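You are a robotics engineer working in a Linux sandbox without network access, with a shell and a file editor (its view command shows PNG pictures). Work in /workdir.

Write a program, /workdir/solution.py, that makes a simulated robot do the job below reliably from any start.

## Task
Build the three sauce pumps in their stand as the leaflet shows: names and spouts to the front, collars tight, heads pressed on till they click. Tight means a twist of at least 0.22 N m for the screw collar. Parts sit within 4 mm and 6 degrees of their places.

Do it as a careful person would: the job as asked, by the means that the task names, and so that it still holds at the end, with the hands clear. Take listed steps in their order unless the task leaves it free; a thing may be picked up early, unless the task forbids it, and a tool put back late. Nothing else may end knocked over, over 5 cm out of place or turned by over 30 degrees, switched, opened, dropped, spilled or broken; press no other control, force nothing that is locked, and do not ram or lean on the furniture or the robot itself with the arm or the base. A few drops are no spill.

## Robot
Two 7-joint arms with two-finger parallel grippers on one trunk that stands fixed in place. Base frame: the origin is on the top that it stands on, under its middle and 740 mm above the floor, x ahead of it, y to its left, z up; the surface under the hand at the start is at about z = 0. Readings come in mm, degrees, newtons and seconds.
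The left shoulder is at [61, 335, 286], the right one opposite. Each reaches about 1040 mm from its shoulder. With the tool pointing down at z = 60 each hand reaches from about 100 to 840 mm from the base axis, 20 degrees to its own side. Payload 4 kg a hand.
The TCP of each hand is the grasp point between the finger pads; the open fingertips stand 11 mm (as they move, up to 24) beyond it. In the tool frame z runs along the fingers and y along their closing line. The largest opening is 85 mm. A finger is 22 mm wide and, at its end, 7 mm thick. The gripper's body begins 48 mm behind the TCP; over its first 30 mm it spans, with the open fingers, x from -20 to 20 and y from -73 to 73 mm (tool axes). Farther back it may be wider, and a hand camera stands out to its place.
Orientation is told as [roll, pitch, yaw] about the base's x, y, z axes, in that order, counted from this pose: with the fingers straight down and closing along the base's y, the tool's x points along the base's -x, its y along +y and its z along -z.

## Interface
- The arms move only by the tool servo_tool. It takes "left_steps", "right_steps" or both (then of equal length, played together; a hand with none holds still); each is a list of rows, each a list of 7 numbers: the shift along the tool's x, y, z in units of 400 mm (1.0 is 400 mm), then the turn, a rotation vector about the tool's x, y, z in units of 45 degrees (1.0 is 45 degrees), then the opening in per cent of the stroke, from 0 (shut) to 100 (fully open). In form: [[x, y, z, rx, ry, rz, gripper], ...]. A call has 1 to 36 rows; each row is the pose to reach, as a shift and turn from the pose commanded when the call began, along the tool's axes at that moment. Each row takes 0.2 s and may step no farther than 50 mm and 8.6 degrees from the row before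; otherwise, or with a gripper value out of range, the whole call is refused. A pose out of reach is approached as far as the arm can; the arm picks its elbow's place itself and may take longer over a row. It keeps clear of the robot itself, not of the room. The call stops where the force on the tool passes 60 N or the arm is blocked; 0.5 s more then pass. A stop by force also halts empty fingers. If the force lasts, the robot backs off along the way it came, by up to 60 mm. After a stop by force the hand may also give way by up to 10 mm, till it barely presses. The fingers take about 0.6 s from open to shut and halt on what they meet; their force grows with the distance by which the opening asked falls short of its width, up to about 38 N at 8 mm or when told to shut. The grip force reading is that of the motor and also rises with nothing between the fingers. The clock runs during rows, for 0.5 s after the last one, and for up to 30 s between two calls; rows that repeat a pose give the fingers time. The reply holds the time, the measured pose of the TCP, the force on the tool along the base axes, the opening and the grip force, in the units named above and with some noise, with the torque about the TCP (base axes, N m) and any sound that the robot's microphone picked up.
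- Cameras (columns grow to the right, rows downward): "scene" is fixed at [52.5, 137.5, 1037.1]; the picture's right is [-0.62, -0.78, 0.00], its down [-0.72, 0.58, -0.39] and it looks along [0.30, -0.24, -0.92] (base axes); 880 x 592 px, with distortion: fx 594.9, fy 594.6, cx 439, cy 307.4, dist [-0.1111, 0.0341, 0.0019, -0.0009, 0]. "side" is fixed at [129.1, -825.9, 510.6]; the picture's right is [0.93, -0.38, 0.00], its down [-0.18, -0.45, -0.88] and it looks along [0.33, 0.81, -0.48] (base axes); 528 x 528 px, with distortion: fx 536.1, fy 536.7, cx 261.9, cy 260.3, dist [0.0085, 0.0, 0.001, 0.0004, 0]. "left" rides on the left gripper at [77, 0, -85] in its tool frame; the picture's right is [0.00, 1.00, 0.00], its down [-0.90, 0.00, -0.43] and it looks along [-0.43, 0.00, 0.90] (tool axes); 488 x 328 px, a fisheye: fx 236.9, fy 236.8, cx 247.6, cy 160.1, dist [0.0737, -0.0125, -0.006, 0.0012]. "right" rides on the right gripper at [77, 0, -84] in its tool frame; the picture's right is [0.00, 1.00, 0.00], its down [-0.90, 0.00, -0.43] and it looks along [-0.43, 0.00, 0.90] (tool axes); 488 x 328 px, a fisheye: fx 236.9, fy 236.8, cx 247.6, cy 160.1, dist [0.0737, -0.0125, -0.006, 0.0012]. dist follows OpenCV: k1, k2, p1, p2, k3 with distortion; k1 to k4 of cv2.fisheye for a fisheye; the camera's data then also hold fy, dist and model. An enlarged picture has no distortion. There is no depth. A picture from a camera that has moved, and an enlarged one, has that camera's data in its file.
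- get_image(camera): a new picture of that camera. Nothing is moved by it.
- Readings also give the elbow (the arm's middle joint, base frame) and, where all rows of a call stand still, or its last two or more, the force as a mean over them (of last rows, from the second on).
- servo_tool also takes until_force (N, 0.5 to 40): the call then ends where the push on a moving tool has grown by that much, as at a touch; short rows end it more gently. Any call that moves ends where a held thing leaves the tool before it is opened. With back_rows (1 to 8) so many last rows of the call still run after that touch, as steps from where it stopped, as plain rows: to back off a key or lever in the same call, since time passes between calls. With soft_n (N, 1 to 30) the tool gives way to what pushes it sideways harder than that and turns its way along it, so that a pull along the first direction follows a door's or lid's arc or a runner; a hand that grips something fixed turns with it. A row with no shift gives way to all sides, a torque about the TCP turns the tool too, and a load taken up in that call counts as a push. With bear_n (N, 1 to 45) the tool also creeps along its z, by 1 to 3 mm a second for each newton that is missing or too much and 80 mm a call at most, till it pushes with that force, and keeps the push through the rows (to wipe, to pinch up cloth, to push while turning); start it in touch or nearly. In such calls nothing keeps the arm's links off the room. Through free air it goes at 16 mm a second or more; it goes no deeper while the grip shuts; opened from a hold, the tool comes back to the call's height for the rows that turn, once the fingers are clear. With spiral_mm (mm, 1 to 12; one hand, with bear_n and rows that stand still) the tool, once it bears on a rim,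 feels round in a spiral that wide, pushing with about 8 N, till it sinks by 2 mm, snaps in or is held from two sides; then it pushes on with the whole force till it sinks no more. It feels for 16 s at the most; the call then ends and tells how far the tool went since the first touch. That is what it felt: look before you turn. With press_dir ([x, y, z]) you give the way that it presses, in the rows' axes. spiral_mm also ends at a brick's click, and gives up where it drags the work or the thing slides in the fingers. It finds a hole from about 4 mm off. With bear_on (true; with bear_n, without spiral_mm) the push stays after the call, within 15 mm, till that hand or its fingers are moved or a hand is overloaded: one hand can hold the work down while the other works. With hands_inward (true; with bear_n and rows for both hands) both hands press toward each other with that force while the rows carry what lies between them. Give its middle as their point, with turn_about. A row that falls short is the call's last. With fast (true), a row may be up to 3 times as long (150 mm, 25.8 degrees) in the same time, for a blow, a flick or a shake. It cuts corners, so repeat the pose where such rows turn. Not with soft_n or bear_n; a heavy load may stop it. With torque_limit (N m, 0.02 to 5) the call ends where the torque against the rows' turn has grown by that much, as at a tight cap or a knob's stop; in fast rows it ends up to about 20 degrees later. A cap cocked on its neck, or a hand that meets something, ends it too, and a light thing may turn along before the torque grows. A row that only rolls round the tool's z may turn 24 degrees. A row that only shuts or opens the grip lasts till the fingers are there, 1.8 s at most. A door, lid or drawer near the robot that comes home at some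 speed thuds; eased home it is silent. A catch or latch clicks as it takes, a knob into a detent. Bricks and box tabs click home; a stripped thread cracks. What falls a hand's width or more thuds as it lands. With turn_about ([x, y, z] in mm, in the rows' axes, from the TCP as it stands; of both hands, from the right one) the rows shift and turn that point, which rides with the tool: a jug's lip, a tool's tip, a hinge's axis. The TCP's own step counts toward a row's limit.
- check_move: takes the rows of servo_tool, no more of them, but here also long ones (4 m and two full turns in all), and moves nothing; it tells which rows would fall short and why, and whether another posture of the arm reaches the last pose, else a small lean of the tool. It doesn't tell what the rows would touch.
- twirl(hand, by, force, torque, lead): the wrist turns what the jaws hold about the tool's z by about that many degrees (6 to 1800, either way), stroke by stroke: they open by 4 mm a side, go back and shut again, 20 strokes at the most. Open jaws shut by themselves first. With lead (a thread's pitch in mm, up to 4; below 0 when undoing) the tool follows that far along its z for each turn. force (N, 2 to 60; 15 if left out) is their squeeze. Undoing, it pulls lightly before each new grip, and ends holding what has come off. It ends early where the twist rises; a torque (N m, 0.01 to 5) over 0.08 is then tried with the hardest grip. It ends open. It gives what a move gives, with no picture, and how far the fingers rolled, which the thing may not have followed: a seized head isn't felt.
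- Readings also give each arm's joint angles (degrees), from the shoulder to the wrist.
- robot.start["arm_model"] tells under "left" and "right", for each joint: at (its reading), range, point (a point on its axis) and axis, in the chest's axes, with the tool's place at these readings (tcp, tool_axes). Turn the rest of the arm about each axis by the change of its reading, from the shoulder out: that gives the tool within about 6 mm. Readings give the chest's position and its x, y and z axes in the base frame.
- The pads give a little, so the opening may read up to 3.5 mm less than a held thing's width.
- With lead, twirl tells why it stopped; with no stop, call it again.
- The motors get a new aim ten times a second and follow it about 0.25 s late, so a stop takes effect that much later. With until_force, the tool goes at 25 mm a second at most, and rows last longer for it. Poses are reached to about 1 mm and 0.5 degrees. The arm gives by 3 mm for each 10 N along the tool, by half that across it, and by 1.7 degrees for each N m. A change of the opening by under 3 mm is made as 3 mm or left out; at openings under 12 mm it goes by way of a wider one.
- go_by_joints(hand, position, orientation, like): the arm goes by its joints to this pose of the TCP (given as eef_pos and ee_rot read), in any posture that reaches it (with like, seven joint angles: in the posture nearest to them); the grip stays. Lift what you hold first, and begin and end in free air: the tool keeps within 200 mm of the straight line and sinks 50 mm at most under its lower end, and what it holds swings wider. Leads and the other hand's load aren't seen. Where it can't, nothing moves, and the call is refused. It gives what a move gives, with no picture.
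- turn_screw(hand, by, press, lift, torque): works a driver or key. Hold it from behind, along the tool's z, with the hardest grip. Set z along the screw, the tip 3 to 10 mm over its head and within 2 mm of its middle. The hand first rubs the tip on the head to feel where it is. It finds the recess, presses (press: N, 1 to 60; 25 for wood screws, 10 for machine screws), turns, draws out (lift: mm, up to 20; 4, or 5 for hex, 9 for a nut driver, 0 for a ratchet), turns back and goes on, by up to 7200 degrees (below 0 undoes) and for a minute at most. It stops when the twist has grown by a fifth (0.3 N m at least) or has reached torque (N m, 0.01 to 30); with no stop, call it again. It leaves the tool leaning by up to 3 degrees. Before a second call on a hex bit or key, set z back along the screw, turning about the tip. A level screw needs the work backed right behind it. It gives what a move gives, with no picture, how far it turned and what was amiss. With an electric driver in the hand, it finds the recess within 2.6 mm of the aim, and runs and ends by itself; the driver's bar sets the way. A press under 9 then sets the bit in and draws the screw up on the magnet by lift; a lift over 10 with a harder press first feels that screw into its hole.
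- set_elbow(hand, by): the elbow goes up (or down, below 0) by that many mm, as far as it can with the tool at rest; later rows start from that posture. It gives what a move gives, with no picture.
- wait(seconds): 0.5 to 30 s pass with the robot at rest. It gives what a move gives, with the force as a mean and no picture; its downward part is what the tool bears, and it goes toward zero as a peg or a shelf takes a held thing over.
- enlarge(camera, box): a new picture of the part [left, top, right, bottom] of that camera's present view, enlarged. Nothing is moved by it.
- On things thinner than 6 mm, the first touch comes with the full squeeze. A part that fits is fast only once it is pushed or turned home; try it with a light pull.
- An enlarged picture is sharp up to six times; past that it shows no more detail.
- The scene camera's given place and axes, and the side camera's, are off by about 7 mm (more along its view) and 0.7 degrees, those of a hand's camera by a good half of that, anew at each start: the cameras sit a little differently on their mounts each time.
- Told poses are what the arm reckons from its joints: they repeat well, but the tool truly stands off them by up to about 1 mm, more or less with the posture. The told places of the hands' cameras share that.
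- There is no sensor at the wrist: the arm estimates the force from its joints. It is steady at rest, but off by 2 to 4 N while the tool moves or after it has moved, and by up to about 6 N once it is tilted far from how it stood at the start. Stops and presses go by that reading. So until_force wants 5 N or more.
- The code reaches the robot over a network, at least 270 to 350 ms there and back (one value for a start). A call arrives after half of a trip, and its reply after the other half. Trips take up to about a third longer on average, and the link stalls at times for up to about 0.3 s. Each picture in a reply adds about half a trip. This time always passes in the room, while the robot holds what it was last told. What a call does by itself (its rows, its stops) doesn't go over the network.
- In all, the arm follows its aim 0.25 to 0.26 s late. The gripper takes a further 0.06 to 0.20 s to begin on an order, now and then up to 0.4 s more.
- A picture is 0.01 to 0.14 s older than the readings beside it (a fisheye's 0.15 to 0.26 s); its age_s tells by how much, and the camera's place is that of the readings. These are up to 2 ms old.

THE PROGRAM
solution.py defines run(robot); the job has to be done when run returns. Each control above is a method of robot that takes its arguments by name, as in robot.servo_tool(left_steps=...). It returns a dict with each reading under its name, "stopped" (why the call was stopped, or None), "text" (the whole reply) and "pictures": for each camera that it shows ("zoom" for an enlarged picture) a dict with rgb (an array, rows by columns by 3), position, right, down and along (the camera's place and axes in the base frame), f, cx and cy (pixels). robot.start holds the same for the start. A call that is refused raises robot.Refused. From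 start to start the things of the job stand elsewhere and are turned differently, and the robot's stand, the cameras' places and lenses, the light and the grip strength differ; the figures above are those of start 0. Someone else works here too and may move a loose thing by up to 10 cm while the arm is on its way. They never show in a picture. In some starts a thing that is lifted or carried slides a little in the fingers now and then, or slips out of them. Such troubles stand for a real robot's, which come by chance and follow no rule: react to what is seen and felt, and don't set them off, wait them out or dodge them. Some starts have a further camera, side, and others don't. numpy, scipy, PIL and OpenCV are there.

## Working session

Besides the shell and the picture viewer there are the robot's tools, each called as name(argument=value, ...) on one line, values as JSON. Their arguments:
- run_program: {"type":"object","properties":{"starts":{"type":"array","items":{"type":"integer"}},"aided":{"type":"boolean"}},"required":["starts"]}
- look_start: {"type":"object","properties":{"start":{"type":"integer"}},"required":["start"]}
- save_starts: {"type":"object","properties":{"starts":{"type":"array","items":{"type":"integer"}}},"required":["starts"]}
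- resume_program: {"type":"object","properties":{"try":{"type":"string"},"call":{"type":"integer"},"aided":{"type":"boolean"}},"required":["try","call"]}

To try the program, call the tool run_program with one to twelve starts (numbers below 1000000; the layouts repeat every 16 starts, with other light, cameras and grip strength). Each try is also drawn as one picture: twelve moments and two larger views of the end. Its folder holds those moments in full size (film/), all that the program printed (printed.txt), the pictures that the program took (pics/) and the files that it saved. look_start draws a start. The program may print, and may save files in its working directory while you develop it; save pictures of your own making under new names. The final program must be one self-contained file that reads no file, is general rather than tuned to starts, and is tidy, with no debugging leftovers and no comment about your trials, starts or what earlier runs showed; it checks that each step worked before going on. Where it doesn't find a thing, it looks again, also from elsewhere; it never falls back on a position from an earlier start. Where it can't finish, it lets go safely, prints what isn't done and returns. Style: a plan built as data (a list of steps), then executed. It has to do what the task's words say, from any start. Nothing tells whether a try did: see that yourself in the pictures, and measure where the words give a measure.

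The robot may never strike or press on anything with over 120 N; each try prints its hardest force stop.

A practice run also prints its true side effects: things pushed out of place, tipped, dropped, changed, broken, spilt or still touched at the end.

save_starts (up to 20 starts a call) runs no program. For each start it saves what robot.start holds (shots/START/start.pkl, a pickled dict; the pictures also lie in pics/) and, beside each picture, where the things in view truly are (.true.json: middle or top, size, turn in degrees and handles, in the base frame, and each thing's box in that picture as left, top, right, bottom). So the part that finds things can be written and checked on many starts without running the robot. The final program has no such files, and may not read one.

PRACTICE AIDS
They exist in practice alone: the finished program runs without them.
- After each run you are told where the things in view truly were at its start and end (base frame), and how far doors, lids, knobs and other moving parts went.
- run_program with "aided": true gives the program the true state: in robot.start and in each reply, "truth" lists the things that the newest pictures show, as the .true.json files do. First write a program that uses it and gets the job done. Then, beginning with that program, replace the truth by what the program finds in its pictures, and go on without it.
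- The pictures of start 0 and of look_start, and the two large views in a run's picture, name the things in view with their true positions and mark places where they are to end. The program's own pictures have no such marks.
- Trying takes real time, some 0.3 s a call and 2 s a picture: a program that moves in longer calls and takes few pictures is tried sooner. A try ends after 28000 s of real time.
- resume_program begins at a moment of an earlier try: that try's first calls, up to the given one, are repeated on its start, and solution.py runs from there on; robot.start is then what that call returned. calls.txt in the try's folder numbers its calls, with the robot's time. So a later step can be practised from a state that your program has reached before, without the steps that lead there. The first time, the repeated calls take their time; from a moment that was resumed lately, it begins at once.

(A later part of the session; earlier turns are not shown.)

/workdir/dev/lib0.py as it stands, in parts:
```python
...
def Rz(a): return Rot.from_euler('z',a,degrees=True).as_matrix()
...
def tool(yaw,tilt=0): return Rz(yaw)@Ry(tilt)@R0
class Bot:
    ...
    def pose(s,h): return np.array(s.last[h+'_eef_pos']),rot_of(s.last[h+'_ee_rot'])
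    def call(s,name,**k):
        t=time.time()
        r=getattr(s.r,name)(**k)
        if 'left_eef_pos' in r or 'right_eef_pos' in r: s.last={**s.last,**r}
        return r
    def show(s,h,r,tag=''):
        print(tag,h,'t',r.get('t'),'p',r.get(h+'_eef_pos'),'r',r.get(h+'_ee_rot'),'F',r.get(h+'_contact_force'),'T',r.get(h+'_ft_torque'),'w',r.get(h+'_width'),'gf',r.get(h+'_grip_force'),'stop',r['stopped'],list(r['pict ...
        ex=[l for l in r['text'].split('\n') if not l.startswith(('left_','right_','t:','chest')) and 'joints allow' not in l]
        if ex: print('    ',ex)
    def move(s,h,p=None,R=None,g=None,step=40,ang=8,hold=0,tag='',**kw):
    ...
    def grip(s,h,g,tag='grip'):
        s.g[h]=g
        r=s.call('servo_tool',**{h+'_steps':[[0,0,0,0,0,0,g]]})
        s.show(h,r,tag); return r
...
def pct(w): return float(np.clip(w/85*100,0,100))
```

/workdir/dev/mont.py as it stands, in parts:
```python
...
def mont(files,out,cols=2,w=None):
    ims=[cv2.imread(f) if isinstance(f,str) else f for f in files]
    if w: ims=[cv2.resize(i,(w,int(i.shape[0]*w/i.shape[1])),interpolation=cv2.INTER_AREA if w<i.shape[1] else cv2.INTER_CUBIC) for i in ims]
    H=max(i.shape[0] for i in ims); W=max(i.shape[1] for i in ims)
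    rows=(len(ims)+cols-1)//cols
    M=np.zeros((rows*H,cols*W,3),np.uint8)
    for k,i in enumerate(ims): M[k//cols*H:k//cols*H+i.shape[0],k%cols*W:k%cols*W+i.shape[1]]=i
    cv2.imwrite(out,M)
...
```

View /workdir/v/a.png

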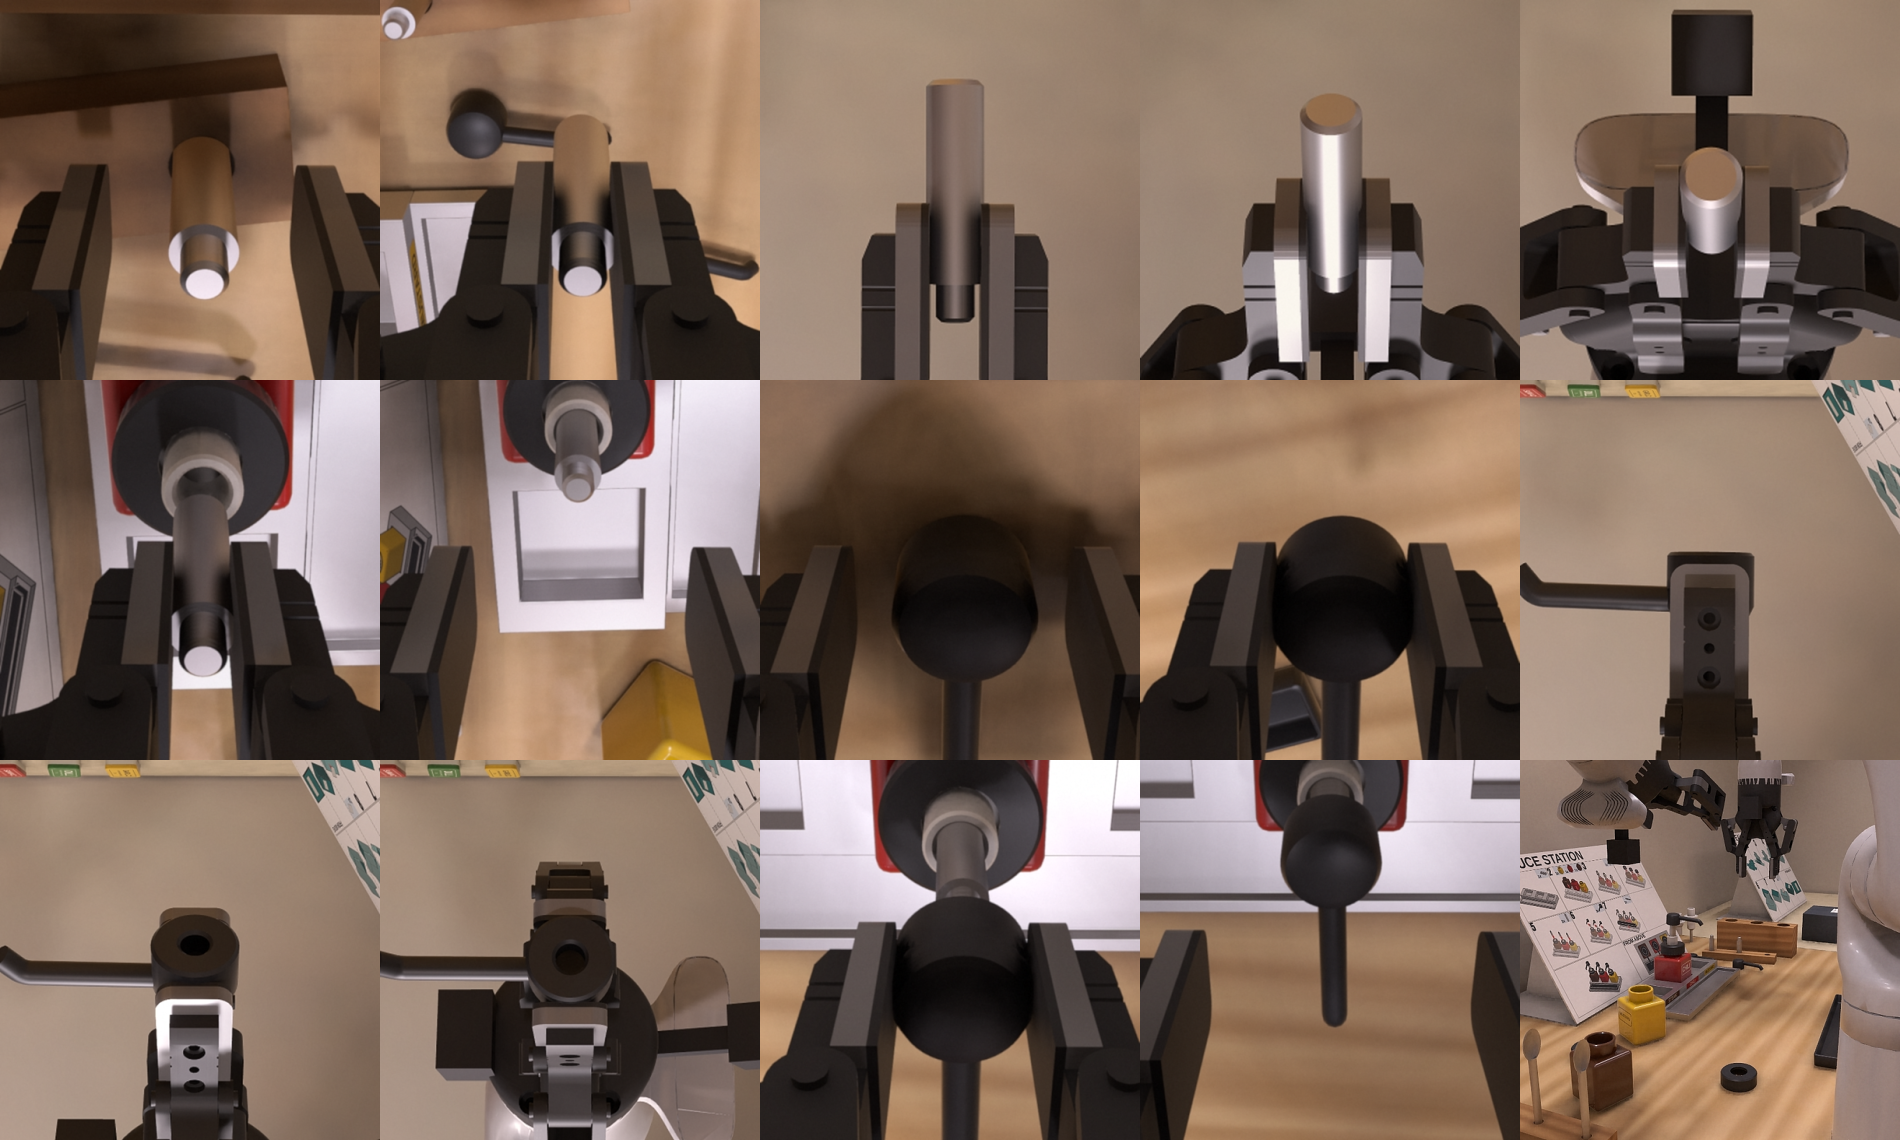

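```bash
cd /workdir; grep -n "315.3 s" runs/007_start2/calls.txt; cat > dev/e4.py <<'EOF'
def run(robot):
    b=Bot(robot); H='right'; b.g[H]=0
    def own():
        return robot.enlarge(camera=H,box=[187,130,307,250])
    def fine(p,R):
        for i in range(3):
            b.move(H,p,R,tag='fine')
            if np.linalg.norm(b.pose(H)[0]-p)<0.5: break
    def tr(*ns):
        r=robot.get_image(camera='side'); print('   ',[(t['name'][5:],t['centre'],t['yaw'],t['tilt']) for t in r['truth'] if any(n in t['name'] for n in ns) and t['centre'][2]>46])
    def step(d,n=3):
        r=b.call('servo_tool',right_steps=[[0,0,d/400,0,0,0,b.g[H]]]*n); b.show(H,r,'step'); return r
    P=np.array([480.5,-31,0.])
    for i in range(16):
        r=step(1.5)
        if r['right_contact_force'][2]>27: break
    tr('plunger','barrel')
    b.grip(H,pct(40)); b.move(H,[P[0],P[1],220]); tr('plunger','barrel')
    b.grip(H,0); fine([P[0],P[1],172],tool(90))
    b.move(H,[P[0],P[1],150],until_force=6,tag='touch')
    for i in range(12):
        r=step(2)
        if r['right_contact_force'][2]>48: break
    tr('plunger','barrel')
    b.move(H,[P[0],P[1],220]); tr('plunger','barrel')
    b.grip(H,pct(40))
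    d=Rz(-106-90)@np.array([1,0,0]); c=np.array([311,-136,0])-24*d
    b.move(H,[c[0],c[1],200],tool(164)); b.move(H,[c[0],c[1],60]); fine([c[0],c[1],28],tool(164))
    b.grip(H,0); b.move(H,[c[0],c[1],200])
    b.move(H,[P[0],P[1],230],tool(182))
    fine([P[0],P[1],175],tool(182))
    b.move(H,[P[0],P[1],130],until_force=6,tag='head down'); tr('head','plunger')
    for i in range(16):
        r=step(1.2)
        if r['right_contact_force'][2]>27: break
    tr('head','plunger')
    b.grip(H,pct(50)); b.move(H,[P[0],P[1],240]); tr('head','plunger','barrel','crock')
    b.call('wait',seconds=20); tr('head','plunger')
    b.grip(H,0); fine([P[0],P[1],185],tool(182))
    b.move(H,[P[0],P[1],160],until_force=6,tag='touch')
    for i in range(12):
        r=step(2)
        if r['right_contact_force'][2]>48: break
    tr('head','plunger')
    b.move(H,[P[0],P[1],240]); tr('head','plunger','barrel','crock')
EOF
cat dev/lib0.py dev/e4.py > solution.py; grep "315.3 s" runs/007_start2/calls.txt
```

```text
130:130 315.3 s servo_tool
130 315.3 s servo_tool
```

resume_program(try="007_start2", call=130, aided=true)

```text
start 2: the program ran to its end; ended at 465 s after 91 calls; force stops 0; side effects: none; picture: runs/008_start2/film.png
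truly, at the start (base frame, mm): pump stand middle [454.0, -32.0, 13.0], turned -88.0 degrees; steak crock middle [382.0, 345.0, 39.0], turned 70.0 degrees; pump barrel middle [229.0, -153.0, 45.0], turned 167.0 degrees; pump plunger middle [367.0, -275.0, 30.0], turned -83.0 degrees; chili crock middle [313.0, 79.0, 39.0], turned -63.0 degrees; pump barrel middle [607.0, -299.0, 45.0], turned 168.0 degrees; pump plunger middle [433.0, -267.0, 30.0], turned -83.0 degrees; mustard crock middle [427.0, 177.0, 39.0], turned 149.0 degrees; pump barrel middle [604.0, -370.0, 45.0], turned -39.0 degrees; pump plunger middle [498.0, -258.0, 30.0], turned -83.0 degrees; drip pan middle [151.0, 41.0, 9.0], turned 94.0 degrees; screw collar middle [461.0, 267.0, 9.0], turned 96.0 degrees; pump head middle [311.0, -136.0, 11.0], turned -106.0 degrees; screw collar middle [323.0, 209.0, 9.0], turned 33.0 degrees; pump head middle [388.0, -203.0, 11.0], turned -97.0 degrees; screw collar middle [240.0, 249.0, 9.0], turned -84.0 degrees
truly, at the end (base frame, mm): pump stand middle [454.0, -32.0, 13.0], turned -88.0 degrees; steak crock middle [382.0, 345.0, 39.0], turned 70.0 degrees; pump barrel middle [481.0, -29.0, 63.0], turned 166.0 degrees; pump plunger middle [481.0, -30.0, 113.0], turned -82.0 degrees; chili crock middle [481.0, -30.0, 47.0], turned -88.0 degrees; pump barrel middle [607.0, -299.0, 45.0], turned 168.0 degrees; pump plunger middle [432.0, -267.0, 30.0], turned -82.0 degrees; mustard crock middle [427.0, 177.0, 39.0], turned 149.0 degrees; pump barrel middle [604.0, -370.0, 45.0], turned -39.0 degrees; pump plunger middle [498.0, -258.0, 30.0], turned -82.0 degrees; drip pan middle [151.0, 41.0, 9.0], turned 94.0 degrees; screw collar middle [461.0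, 267.0, 9.0], turned 96.0 degrees; pump head middle [457.0, -31.0, 141.0], turned -87.0 degrees; screw collar middle [481.0, -30.0, 84.0], turned -157.0 degrees; pump head middle [388.0, -203.0, 11.0], turned -97.0 degrees; screw collar middle [240.0, 249.0, 9.0], turned -84.0 degrees
0.0 gf 35.9 stop None []
touch right t 444.1 p [480.7, -30.4, 175.0] r [0.0, -0.1, -177.8] F [0.4, -1.1, 0.3] T [0.14, -0.13, 0.2] w 0.0 gf 40.3 stop stopped in row 1 (right hand): the force on the tool changed by as much as was asked; the commanded pose now lies on the row's line, as far along as the tool got []
     ["stopped in row 1 (right hand): the force on the tool changed by as much as was asked; the commanded pose now lies on the row's line, as far along as the tool got"]
step right t 445.7 p [480.7, -30.4, 175.0] r [-0.1, -0.1, -177.8] F [-0.1, -1.5, 2.9] T [0.12, -0.1, 0.21] w 0.0 gf 40.0 stop None []
step right t 447.1 p [480.9, -30.2, 175.0] r [-0.1, 0.0, -177.8] F [-0.9, -2.0, 6.2] T [0.11, -0.06, 0.2] w 0.0 gf 40.2 stop None []
step right t 448.6 p [480.8, -30.3, 175.0] r [-0.2, 0.1, -177.8] F [-0.8, -1.7, 9.2] T [0.12, -0.09, 0.2] w 0.0 gf 39.8 stop None []
step right t 450.1 p [480.9, -30.2, 174.9] r [-0.3, 0.1, -177.8] F [-1.4, -2.1, 12.4] T [0.1, -0.05, 0.21] w 0.0 gf 40.2 stop None []
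step right t 451.5 p [481.0, -30.0, 174.9] r [-0.3, 0.1, -177.8] F [-2.3, -2.6, 15.9] T [0.09, -0.01, 0.2] w 0.0 gf 40.2 stop None []
step right t 453.1 p [481.0, -29.5, 174.9] r [-0.3, 0.2, -177.8] F [-3.2, -2.7, 19.1] T [0.07, 0.01, 0.23] w 0.0 gf 39.8 stop None []
step right t 454.6 p [481.0, -29.6, 174.8] r [-0.4, 0.2, -177.8] F [-4.1, -2.6, 22.3] T [0.07, 0.06, 0.23] w 0.0 gf 40.1 stop None []
step right t 456.1 p [481.4, -28.8, 174.8] r [-0.4, 0.1, -177.8] F [-5.9, -3.7, 24.9] T [0.08, 0.05, 0.23] w 0.0 gf 40.1 stop None []
step right t 457.7 p [481.6, -28.8, 174.8] r [-0.5, 0.2, -177.8] F [-6.5, -4.0, 28.5] T [0.06, 0.06, 0.23] w 0.0 gf 39.6 stop None []
step right t 459.1 p [481.8, -28.4, 174.8] r [-0.5, 0.2, -177.8] F [-7.0, -4.3, 31.7] T [0.05, 0.12, 0.23] w 0.0 gf 39.7 stop None []
step right t 460.6 p [481.9, -28.4, 174.8] r [-0.6, 0.3, -177.8] F [-7.2, -4.2, 34.8] T [0.04, 0.11, 0.21] w 0.0 gf 40.2 stop None []
step right t 462.3 p [482.1, -28.1, 174.6] r [-0.7, 0.3, -177.8] F [-7.8, -4.8, 38.1] T [0.04, 0.16, 0.22] w 0.0 gf 39.8 stop None []
    [('plunger', [482.0, -29.0, 113.0], -82.0, 3), ('head', [459.0, -29.0, 141.0], -87.0, 3)]
 right t 464.2 p [479.4, -33.1, 216.9] r [-0.2, 0.0, -177.9] F [-0.5, -0.6, -0.1] T [-0.05, -0.13, 0.16] w 0.0 gf 35.5 stop None []
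    [('barrel', [481.0, -29.0, 63.0], 166.0, 0), ('plunger', [481.0, -30.0, 113.0], -82.0, 0), (' crock', [481.0, -30.0, 47.0], -88.0, 0), ('head', [457.0, -31.0, 141.0], -87.0, 0)]
```

```bash
cd /workdir; cut -c1-200 runs/008_start2/printed.txt | grep -v "^ right\|^fine\|stopped in row.*\]$" | sed 's/stop None \[\]//; s/right t//; s/T \[.*\] w/w/'
```

```text
step  316.8 p [480.9, -30.5, 151.0] r [0.0, -0.1, 90.1] F [-0.3, -0.8, 1.8] w 12.1 gf 49.6 
step  318.3 p [480.8, -30.7, 151.0] r [-0.1, -0.2, 90.2] F [0.1, -0.1, 3.3] w 12.1 gf 49.6 
step  319.8 p [480.9, -30.6, 151.0] r [0.0, -0.2, 90.2] F [-1.5, -1.6, 7.0] w 12.1 gf 49.8 
step  321.3 p [480.9, -30.6, 150.9] r [-0.1, -0.3, 90.2] F [-1.2, -0.9, 8.4] w 12.1 gf 49.5 
step  322.8 p [480.9, -30.6, 150.6] r [-0.1, -0.3, 90.2] F [-1.8, -1.4, 11.0] w 12.1 gf 50.1 
step  324.3 p [480.7, -30.8, 149.1] r [-0.1, -0.3, 90.2] F [-1.9, -1.1, 11.3] w 12.1 gf 49.5 
step  325.8 p [480.9, -30.6, 148.4] r [-0.1, -0.3, 90.2] F [-2.0, -1.5, 12.2] w 12.1 gf 49.9 
step  327.2 p [480.8, -30.8, 147.0] r [-0.1, -0.3, 90.2] F [-2.1, -1.7, 12.5] w 12.1 gf 49.9 
step  328.7 p [481.0, -30.4, 145.9] r [-0.1, -0.3, 90.2] F [-2.3, -1.8, 12.6] w 12.1 gf 49.5 
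step  330.2 p [480.9, -30.5, 144.5] r [-0.1, -0.3, 90.2] F [-2.1, -2.3, 12.7] w 12.1 gf 49.6 
step  331.8 p [481.1, -30.6, 142.9] r [-0.1, -0.3, 90.2] F [-2.2, -2.5, 13.0] w 12.1 gf 49.5 
step  333.2 p [481.1, -30.4, 141.4] r [-0.1, -0.3, 90.2] F [-2.1, -2.3, 13.1] w 12.1 gf 50.4 
step  334.8 p [481.1, -30.2, 139.9] r [-0.1, -0.3, 90.2] F [-1.9, -2.4, 13.8] w 12.1 gf 50.1 
step  336.4 p [481.0, -30.4, 138.4] r [-0.1, -0.3, 90.2] F [-2.3, -2.0, 13.4] w 12.1 gf 49.5 
step  337.9 p [481.0, -30.3, 138.2] r [-0.1, -0.3, 90.2] F [-3.0, -2.4, 15.8] w 12.1 gf 49.9 
step  339.5 p [481.1, -30.2, 138.2] r [-0.1, -0.3, 90.2] F [-3.5, -2.9, 17.8] w 12.1 gf 49.8 
    [('barrel', [480.0, -30.0, 63.0], 166.0, 0), ('plunger', [481.0, -30.0, 113.0], -82.0, 0)]
grip  342.0 p [480.9, -30.4, 138.1] r [0.0, -0.2, 90.2] F [0.6, -1.0, -0.3] w 40.6 gf 0.1 
    [('barrel', [480.0, -30.0, 63.0], 166.0, 0), ('plunger', [481.0, -31.0, 114.0], -82.0, 0)]
grip  345.6 p [480.7, -32.2, 209.5] r [0.2, 0.1, 90.1] F [0.2, -0.9, 0.3] w 0.0 gf 34.0 
touch  350.7 p [481.2, -30.7, 161.8] r [0.2, 0.1, 90.1] F [-0.2, -0.5, 0.9] w 0.0 gf 39.9 stop stopped in row 1 (right hand): the force on the tool changed by as much as w
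step  352.3 p [481.1, -30.9, 161.8] r [0.1, -0.1, 90.2] F [0.0, 0.3, 3.1] w 0.0 gf 39.7 
step  353.8 p [481.5, -30.7, 161.7] r [0.1, 0.0, 90.1] F [-1.4, -1.2, 6.7] w 0.0 gf 40.2 
step  355.4 p [481.5, -30.7, 161.7] r [0.0, -0.1, 90.2] F [-1.8, -1.0, 9.9] w 0.0 gf 39.5 
step  356.9 p [481.7, -30.6, 161.7] r [0.0, -0.2, 90.2] F [-2.5, -1.4, 13.1] w 0.0 gf 40.2 
step  358.4 p [481.7, -30.5, 161.7] r [-0.1, -0.2, 90.1] F [-2.5, -2.6, 16.5] w 0.0 gf 40.1 
step  359.9 p [482.0, -30.3, 161.6] r [0.0, -0.3, 90.2] F [-4.4, -2.8, 20.1] w 0.0 gf 40.1 
step  361.4 p [482.1, -30.2, 161.6] r [0.0, -0.3, 90.2] F [-5.6, -3.5, 23.6] w 0.0 gf 39.4 
step  362.8 p [482.2, -30.1, 161.6] r [-0.1, -0.3, 90.2] F [-6.5, -4.2, 27.0] w 0.0 gf 40.4 
step  364.4 p [482.1, -30.1, 161.6] r [-0.2, -0.4, 90.2] F [-6.2, -3.5, 29.8] w 0.0 gf 40.2 
step  365.9 p [482.1, -30.0, 161.6] r [-0.2, -0.5, 90.2] F [-7.0, -4.0, 33.0] w 0.0 gf 40.6 
step  367.3 p [482.2, -29.9, 161.6] r [-0.3, -0.5, 90.2] F [-8.0, -4.6, 36.5] w 0.0 gf 39.7 
step  368.8 p [482.2, -29.8, 161.6] r [-0.3, -0.6, 90.2] F [-8.9, -5.3, 39.9] w 0.0 gf 39.4 
    [('barrel', [481.0, -30.0, 63.0], 166.0, 0), ('plunger', [481.0, -29.0, 113.0], -82.0, 1)]
    [('barrel', [480.0, -30.0, 63.0], 166.0, 0), ('plunger', [481.0, -30.0, 113.0], -83.0, 1)]
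grip  373.1 p [479.9, -31.8, 195.9] r [0.2, 0.1, 90.1] F [0.4, -1.1, -0.3] w 40.2 gf 0.0 
grip  380.2 p [334.2, -141.9, 27.7] r [0.0, 0.2, 164.0] F [0.0, -1.1, 0.3] w 26.1 gf 49.6 
head down  388.4 p [480.7, -30.6, 163.0] r [0.2, 0.2, -178.4] F [0.6, -0.6, -1.2] w 26.1 gf 49.2 stop stopped in row 1 (right hand): the force on the tool changed by as m
    [('plunger', [480.0, -30.0, 114.0], -83.0, 1), ('head', [457.0, -31.0, 146.0], -88.0, 0)]
step  390.7 p [481.0, -30.4, 163.1] r [0.1, 0.3, -178.4] F [1.3, 0.0, -0.9] w 26.1 gf 50.0 
step  392.2 p [481.2, -30.3, 163.0] r [0.1, 0.3, -178.4] F [1.0, -0.1, 3.1] w 26.1 gf 50.5 
step  393.7 p [481.1, -30.4, 163.0] r [0.0, 0.4, -178.4] F [1.2, 0.4, 4.4] w 26.1 gf 48.8 
step  395.2 p [481.4, -30.2, 162.7] r [0.1, 0.3, -178.4] F [0.1, -0.8, 6.4] w 26.1 gf 50.3 
step  396.8 p [481.4, -30.3, 162.7] r [0.0, 0.5, -178.4] F [-0.1, -0.5, 9.4] w 26.1 gf 49.7 
step  398.2 p [481.5, -30.2, 162.6] r [0.0, 0.5, -178.4] F [-0.4, -0.8, 11.0] w 26.1 gf 49.9 
step  399.7 p [481.7, -30.1, 162.5] r [0.0, 0.5, -178.4] F [-0.8, -1.1, 12.4] w 26.1 gf 50.0 
step  401.2 p [481.9, -30.0, 162.3] r [-0.1, 0.5, -178.4] F [-0.6, -1.4, 13.6] w 26.1 gf 50.0 
step  402.7 p [482.2, -29.8, 161.9] r [-0.1, 0.6, -178.4] F [-1.8, -2.2, 15.5] w 26.1 gf 49.9 
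step  404.3 p [482.1, -29.9, 161.8] r [-0.2, 0.6, -178.3] F [-1.4, -1.4, 15.7] w 26.1 gf 50.1 
step  405.7 p [481.7, -29.8, 158.2] r [-0.1, 0.6, -178.4] F [0.0, -0.2, 12.6] w 26.1 gf 49.7 
     ['heard: snap']
step  407.2 p [481.9, -29.7, 158.2] r [0.0, 0.5, -178.4] F [-1.4, -1.4, 14.8] w 26.1 gf 49.2 
step  408.7 p [481.8, -29.7, 158.2] r [-0.1, 0.6, -178.4] F [-1.2, -1.0, 17.7] w 26.1 gf 49.7 
step  410.2 p [481.8, -29.7, 158.1] r [-0.1, 0.6, -178.4] F [-1.6, -1.2, 19.4] w 26.1 gf 49.7 
step  411.7 p [481.8, -29.6, 158.1] r [-0.2, 0.6, -178.4] F [-2.0, -1.5, 21.0] w 26.1 gf 50.0 
step  413.2 p [481.8, -29.6, 158.1] r [-0.2, 0.6, -178.4] F [-2.4, -1.9, 22.7] w 26.1 gf 50.1 
    [('plunger', [482.0, -29.0, 113.0], -82.0, 2), ('head', [458.0, -30.0, 141.0], -87.0, 0)]
grip  415.8 p [481.7, -29.7, 157.9] r [-0.1, 0.5, -178.3] F [1.0, -0.2, -0.4] w 49.5 gf 0.1 
    [('barrel', [480.0, -30.0, 63.0], 166.0, 0), ('plunger', [481.0, -30.0, 113.0], -82.0, 1), (' crock', [480.0, -30.0, 47.0], -88.0, 0), ('head', [458.0, -31.0, 141.0], -87.0, 0)]
    [('plunger', [481.0, -30.0, 113.0], -82.0, 1), ('head', [458.0, -31.0, 141.0], -87.0, 0)]
grip  441.1 p [480.1, -31.6, 227.1] r [0.3, 0.2, -178.3] F [0.1, 0.0, -0.8] w 0.0 gf 35.4 
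touch  444.1 p [480.7, -30.4, 175.0] r [0.0, -0.1, -177.8] F [0.4, -1.1, 0.3] w 0.0 gf 40.3 stop stopped in row 1 (right hand): the force on the tool changed by as much as 
step  445.7 p [480.7, -30.4, 175.0] r [-0.1, -0.1, -177.8] F [-0.1, -1.5, 2.9] w 0.0 gf 40.0 
step  447.1 p [480.9, -30.2, 175.0] r [-0.1, 0.0, -177.8] F [-0.9, -2.0, 6.2] w 0.0 gf 40.2 
step  448.6 p [480.8, -30.3, 175.0] r [-0.2, 0.1, -177.8] F [-0.8, -1.7, 9.2] w 0.0 gf 39.8 
step  450.1 p [480.9, -30.2, 174.9] r [-0.3, 0.1, -177.8] F [-1.4, -2.1, 12.4] w 0.0 gf 40.2 
step  451.5 p [481.0, -30.0, 174.9] r [-0.3, 0.1, -177.8] F [-2.3, -2.6, 15.9] w 0.0 gf 40.2 
step  453.1 p [481.0, -29.5, 174.9] r [-0.3, 0.2, -177.8] F [-3.2, -2.7, 19.1] w 0.0 gf 39.8 
step  454.6 p [481.0, -29.6, 174.8] r [-0.4, 0.2, -177.8] F [-4.1, -2.6, 22.3] w 0.0 gf 40.1 
step  456.1 p [481.4, -28.8, 174.8] r [-0.4, 0.1, -177.8] F [-5.9, -3.7, 24.9] w 0.0 gf 40.1 
step  457.7 p [481.6, -28.8, 174.8] r [-0.5, 0.2, -177.8] F [-6.5, -4.0, 28.5] w 0.0 gf 39.6 
step  459.1 p [481.8, -28.4, 174.8] r [-0.5, 0.2, -177.8] F [-7.0, -4.3, 31.7] w 0.0 gf 39.7 
step  460.6 p [481.9, -28.4, 174.8] r [-0.6, 0.3, -177.8] F [-7.2, -4.2, 34.8] w 0.0 gf 40.2 
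step  462.3 p [482.1, -28.1, 174.6] r [-0.7, 0.3, -177.8] F [-7.8, -4.8, 38.1] w 0.0 gf 39.8 
    [('plunger', [482.0, -29.0, 113.0], -82.0, 3), ('head', [459.0, -29.0, 141.0], -87.0, 3)]
    [('barrel', [481.0, -29.0, 63.0], 166.0, 0), ('plunger', [481.0, -30.0, 113.0], -82.0, 0), (' crock', [481.0, -30.0, 47.0], -88.0, 0), ('head', [457.0, -31.0, 141.0], -87.0, 0)]
```

save_starts(starts=[16,17,18,19,20,21,22,23,24,25,26,27,28,29,30,31,33,36,49,52])

```text
shots/16: start.pkl, pics/000_scene.true.json, pics/000_right.true.json, pics/000_left.true.json, pics/000_side.true.json
shots/17: start.pkl, pics/000_scene.true.json, pics/000_right.true.json, pics/000_left.true.json, pics/000_side.true.json
shots/18: start.pkl, pics/000_scene.true.json, pics/000_right.true.json, pics/000_left.true.json, pics/000_side.true.json
shots/19: start.pkl, pics/000_scene.true.json, pics/000_right.true.json, pics/000_left.true.json, pics/000_side.true.json
shots/20: start.pkl, pics/000_scene.true.json, pics/000_right.true.json, pics/000_left.true.json, pics/000_side.true.json
shots/21: start.pkl, pics/000_scene.true.json, pics/000_right.true.json, pics/000_left.true.json, pics/000_side.true.json
shots/22: start.pkl, pics/000_scene.true.json, pics/000_right.true.json, pics/000_left.true.json, pics/000_side.true.json
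shots/23: start.pkl, pics/000_scene.true.json, pics/000_right.true.json, pics/000_left.true.json, pics/000_side.true.json
shots/24: start.pkl, pics/000_scene.true.json, pics/000_right.true.json, pics/000_left.true.json, pics/000_side.true.json
shots/25: start.pkl, pics/000_scene.true.json, pics/000_right.true.json, pics/000_left.true.json, pics/000_side.true.json
shots/26: start.pkl, pics/000_scene.true.json, pics/000_right.true.json, pics/000_left.true.json, pics/000_side.true.json
shots/27: start.pkl, pics/000_scene.true.json, pics/000_right.true.json, pics/000_left.true.json, pics/000_side.true.json
shots/28: start.pkl, pics/000_scene.true.json, pics/000_right.true.json, pics/000_left.true.json, pics/000_side.true.json
shots/29: start.pkl, pics/000_scene.true.json, pics/000_right.true.json, pics/000_left.true.json, pics/000_side.true.json
shots/30: start.pkl, pics/000_scene.true.json, pics/000_right.true.json, pics/000_left.true.json, pics/000_side.true.json
shots/31: start.pkl, pics/000_scene.true.json, pics/000_right.true.json, pics/000_left.true.json, pics/000_side.true.json
shots/33: start.pkl, pics/000_scene.true.json, pics/000_right.true.json, pics/000_left.true.json, pics/000_side.true.json
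shots/36: start.pkl, pics/000_scene.true.json, pics/000_right.true.json, pics/000_left.true.json, pics/000_side.true.json
shots/49: start.pkl, pics/000_scene.true.json, pics/000_right.true.json, pics/000_left.true.json, pics/000_side.true.json
shots/52: start.pkl, pics/000_scene.true.json, pics/000_right.true.json, pics/000_left.true.json, pics/000_side.true.json
```

```bash
cd /workdir; python3 -c "
import pickle, json, glob, numpy as np, cv2
def tr(i):
    d={}
    for f in glob.glob(f'shots/{i}/pics/*.true.json'):
        for t in json.load(open(f))['things']: d[(t['name'],tuple(t['centre']),t['yaw'],t['tilt'])]=t
    return set(d)
ims=[];hs=[]
for i in list(range(16,32))+[33,36,49,52]:
    s=pickle.load(open(f'shots/{i}/start.pkl','rb')); p=s['pictures']
    print(i,list(p),s['left_eef_pos'],s['right_eef_pos'],p['scene']['position'],p['scene']['along'],p['scene']['f'],p['left']['f'],p['left']['cx'],tr(i)^tr(i%16))
    ims.append(p['scene']['rgb'][:,:,::-1]); hs.append(p['right']['rgb'][:,:,::-1])
import sys; sys.path.insert(0,'dev'); from mont import mont
mont(ims,'v/a.png',5,390); mont(hs,'v/b.png',5,390)
"
```

```text
16 ['scene', 'right', 'left', 'side'] [449.6, 97.0, 313.3] [539.0, -381.2, 258.5] [ -70.9   57.8 1374.7] [ 0.3239 -0.0641 -0.9439] 738.1 236.9 247.6 set()
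17 ['scene', 'right', 'left', 'side'] [372.3, -54.1, 222.6] [416.1, -626.2, 270.0] [ 475.2 -261.9 1035.2] [-0.0815 -0.1471 -0.9858] 541.2 236.9 247.6 {('pump head', (400.0, -574.0, 11.0), -108.0, 0), ('pump barrel', (245.0, -626.0, 45.0), -131.0, 0), ('pump head', (399.0, -574.0, 11.0), -108.0, 0), ('pump barrel', (244.0, -626.0, 45.0), -131.0, 0)}
18 ['scene', 'right', 'left', 'side'] [452.0, 84.5, 260.5] [441.3, -317.4, 290.0] [ 214.7  -57.9 1100.7] [ 0.0792  0.0258 -0.9965] 738.1 236.9 247.6 set()
19 ['scene', 'right', 'left', 'side'] [540.7, -53.6, 334.5] [438.8, -611.3, 269.4] [  38.5  -53.3 1080.8] [ 0.2952 -0.0634 -0.9533] 706.8 236.9 247.6 {('pump barrel', (563.0, -434.0, 45.0), -23.0, 0), ('chili crock', (544.0, 230.0, 39.0), -72.0, 0), ('pump plunger', (390.0, -360.0, 30.0), -89.0, 0), ('pump barrel', (563.0, -435.0, 45.0), -23.0, 0), ('chili crock', (545.0, 230.0, 39.0), -72.0, 0), ('pump plunger', (390.0, -359.0, 30.0), -89.0, 0), ('pump barrel', (208.0, -384.0, 45.0), 9.0, 0), ('pump barrel', (207.0, -384.0, 45.0), 9.0, 0)}
20 ['scene', 'right', 'left', 'side'] [542.7, -33.5, 281.6] [399.1, -368.3, 312.7] [ -27.7 -150.8 1045.5] [ 0.2994  0.0299 -0.9537] 619.9 236.9 247.6 set()
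21 ['scene', 'right', 'left', 'side'] [447.2, 106.2, 309.9] [468.2, -276.6, 279.8] [ -15.6  135.2 1035.8] [ 0.345  -0.1738 -0.9224] 731.5 236.9 247.6 set()
22 ['scene', 'right', 'left', 'side'] [454.4, 72.0, 255.2] [456.2, -296.7, 258.5] [ 218.7  -17.8 1077. ] [ 0.1051 -0.0052 -0.9944] 602.0 236.9 247.6 set()
23 ['scene', 'right', 'left', 'side'] [375.8, -9.0, 270.2] [169.7, -662.3, 314.7] [ 295.8 -765.3 1066.8] [-0.0621  0.2215 -0.9732] 584.5 236.9 247.6 set()
24 ['scene', 'right', 'left', 'side'] [376.2, -18.2, 257.3] [207.7, -782.0, 252.8] [ 440.4 -559.6 1079.5] [-0.0648  0.0472 -0.9968] 621.5 236.9 247.6 {('pump stand', (415.0, -525.0, 13.0), -90.0, 0), ('pump head', (323.0, -758.0, 11.0), -1.0, 0), ('pump barrel', (266.0, -864.0, 45.0), 65.0, 0), ('pump head', (324.0, -758.0, 11.0), -1.0, 0), ('pump stand', (415.0, -524.0, 13.0), -90.0, 0), ('pump barrel', (265.0, -864.0, 45.0), 64.0, 0)}
25 ['scene', 'right', 'left', 'side'] [373.7, -46.0, 279.5] [415.7, -499.1, 307.3] [ 539.7 -523.4 1447.9] [-0.0945  0.0604 -0.9937] 738.1 236.9 247.6 {('pump barrel', (518.0, -749.0, 45.0), -159.0, 0), ('screw collar', (334.0, -277.0, 9.0), 108.0, 0), ('pump head', (373.0, -640.0, 11.0), -94.0, 0), ('mustard crock', (563.0, -180.0, 39.0), -156.0, 0), ('pump stand', (456.0, -471.0, 13.0), -90.0, 0), ('screw collar', (333.0, -277.0, 9.0), 108.0, 0), ('mustard crock', (563.0, -179.0, 39.0), -156.0, 0), ('pump barrel', (599.0, -759.0, 45.0), 24.0, 0), ('pump barrel', (519.0, -749.0, 45.0), -159.0, 0), ('pump head', (372.0, -640.0, 11.0), -94.0, 0), ('pump barrel', (600.0, -758.0, 45.0), 24.0, 0), ('pump stand', (455.0, -472.0, 13.0), -90.0, 0)}
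26 ['scene', 'right', 'left', 'side'] [374.2, -40.2, 277.4] [210.1, -781.0, 285.5] [ 508.5 -387.8 1074.9] [-0.2408 -0.0154 -0.9705] 628.3 236.9 247.6 set()
27 ['scene', 'right', 'left', 'side'] [375.8, 18.6, 252.9] [558.9, -459.4, 244.7] [ 451.5  -37.  1108.7] [-0.1499 -0.0635 -0.9867] 661.0 236.9 247.6 set()
28 ['scene', 'right', 'left', 'side'] [375.7, -20.7, 255.0] [451.2, -485.8, 243.8] [  71.5   33.8 1052.6] [ 0.2294 -0.2653 -0.9365] 657.0 236.9 247.6 {('pump barrel', (544.0, -511.0, 45.0), -72.0, 0), ('pump barrel', (543.0, -511.0, 45.0), -72.0, 0), ('pump plunger', (517.0, -376.0, 30.0), -84.0, 0), ('pump plunger', (517.0, -377.0, 30.0), -84.0, 0), ('pump plunger', (385.0, -391.0, 30.0), -84.0, 0), ('pump plunger', (386.0, -391.0, 30.0), -84.0, 0)}
29 ['scene', 'right', 'left', 'side'] [373.9, -47.4, 348.1] [404.6, -539.8, 309.1] [ 596.7  -25.8 1086.7] [-0.2374 -0.1958 -0.9515] 601.5 236.9 247.6 set()
30 ['scene', 'right', 'left', 'side'] [453.0, -79.2, 320.8] [210.5, -781.2, 255.8] [ 597.6 -267.4 1375.2] [-0.176  -0.1616 -0.971 ] 685.2 236.9 247.6 set()
31 ['scene', 'right', 'left', 'side'] [455.9, 60.2, 249.8] [371.1, -271.4, 344.1] [  54.    80.9 1019.3] [ 0.2949 -0.1328 -0.9462] 627.6 236.9 247.6 set()
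33 ['scene', 'right', 'left', 'side'] [376.4, -4.2, 268.4] [472.8, -585.7, 251.8] [ 458.  -558.1 1393.6] [-0.0664  0.0798 -0.9946] 738.1 236.9 247.6 {('pump head', (400.0, -574.0, 11.0), -108.0, 0), ('pump barrel', (245.0, -626.0, 45.0), -131.0, 0), ('pump head', (399.0, -574.0, 11.0), -108.0, 0), ('pump barrel', (244.0, -626.0, 45.0), -131.0, 0)}
36 ['scene', 'right', 'left', 'side'] [543.3, 19.4, 300.1] [446.2, -531.8, 284.7] [  32.1  -62.  1097.5] [ 0.2396 -0.0052 -0.9709] 638.1 236.9 247.6 {('screw collar', (411.0, 163.0, 9.0), -107.0, 0), ('pump plunger', (285.0, -328.0, 30.0), -86.0, 0), ('pump plunger', (284.0, -328.0, 30.0), -86.0, 0), ('pump head', (295.0, -258.0, 11.0), -94.0, 0), ('pump head', (295.0, -259.0, 11.0), -94.0, 0), ('screw collar', (412.0, 163.0, 9.0), -107.0, 0)}
49 ['scene', 'right', 'left', 'side'] [543.1, -24.8, 336.9] [438.6, -610.4, 304.1] [ 389.3 -238.2 1071.1] [-0.0289 -0.159  -0.9869] 535.2 236.9 247.6 set()
52 ['scene', 'right', 'left', 'side'] [375.7, 12.9, 264.0] [426.0, -460.3, 335.2] [ -39.9   43.9 1037.3] [ 0.3739 -0.1323 -0.918 ] 695.7 236.9 247.6 {('screw collar', (411.0, 163.0, 9.0), -107.0, 0), ('pump plunger', (285.0, -328.0, 30.0), -86.0, 0), ('pump plunger', (284.0, -328.0, 30.0), -86.0, 0), ('pump head', (295.0, -258.0, 11.0), -94.0, 0), ('pump head', (295.0, -259.0, 11.0), -94.0, 0), ('screw collar', (412.0, 163.0, 9.0), -107.0, 0)}
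```

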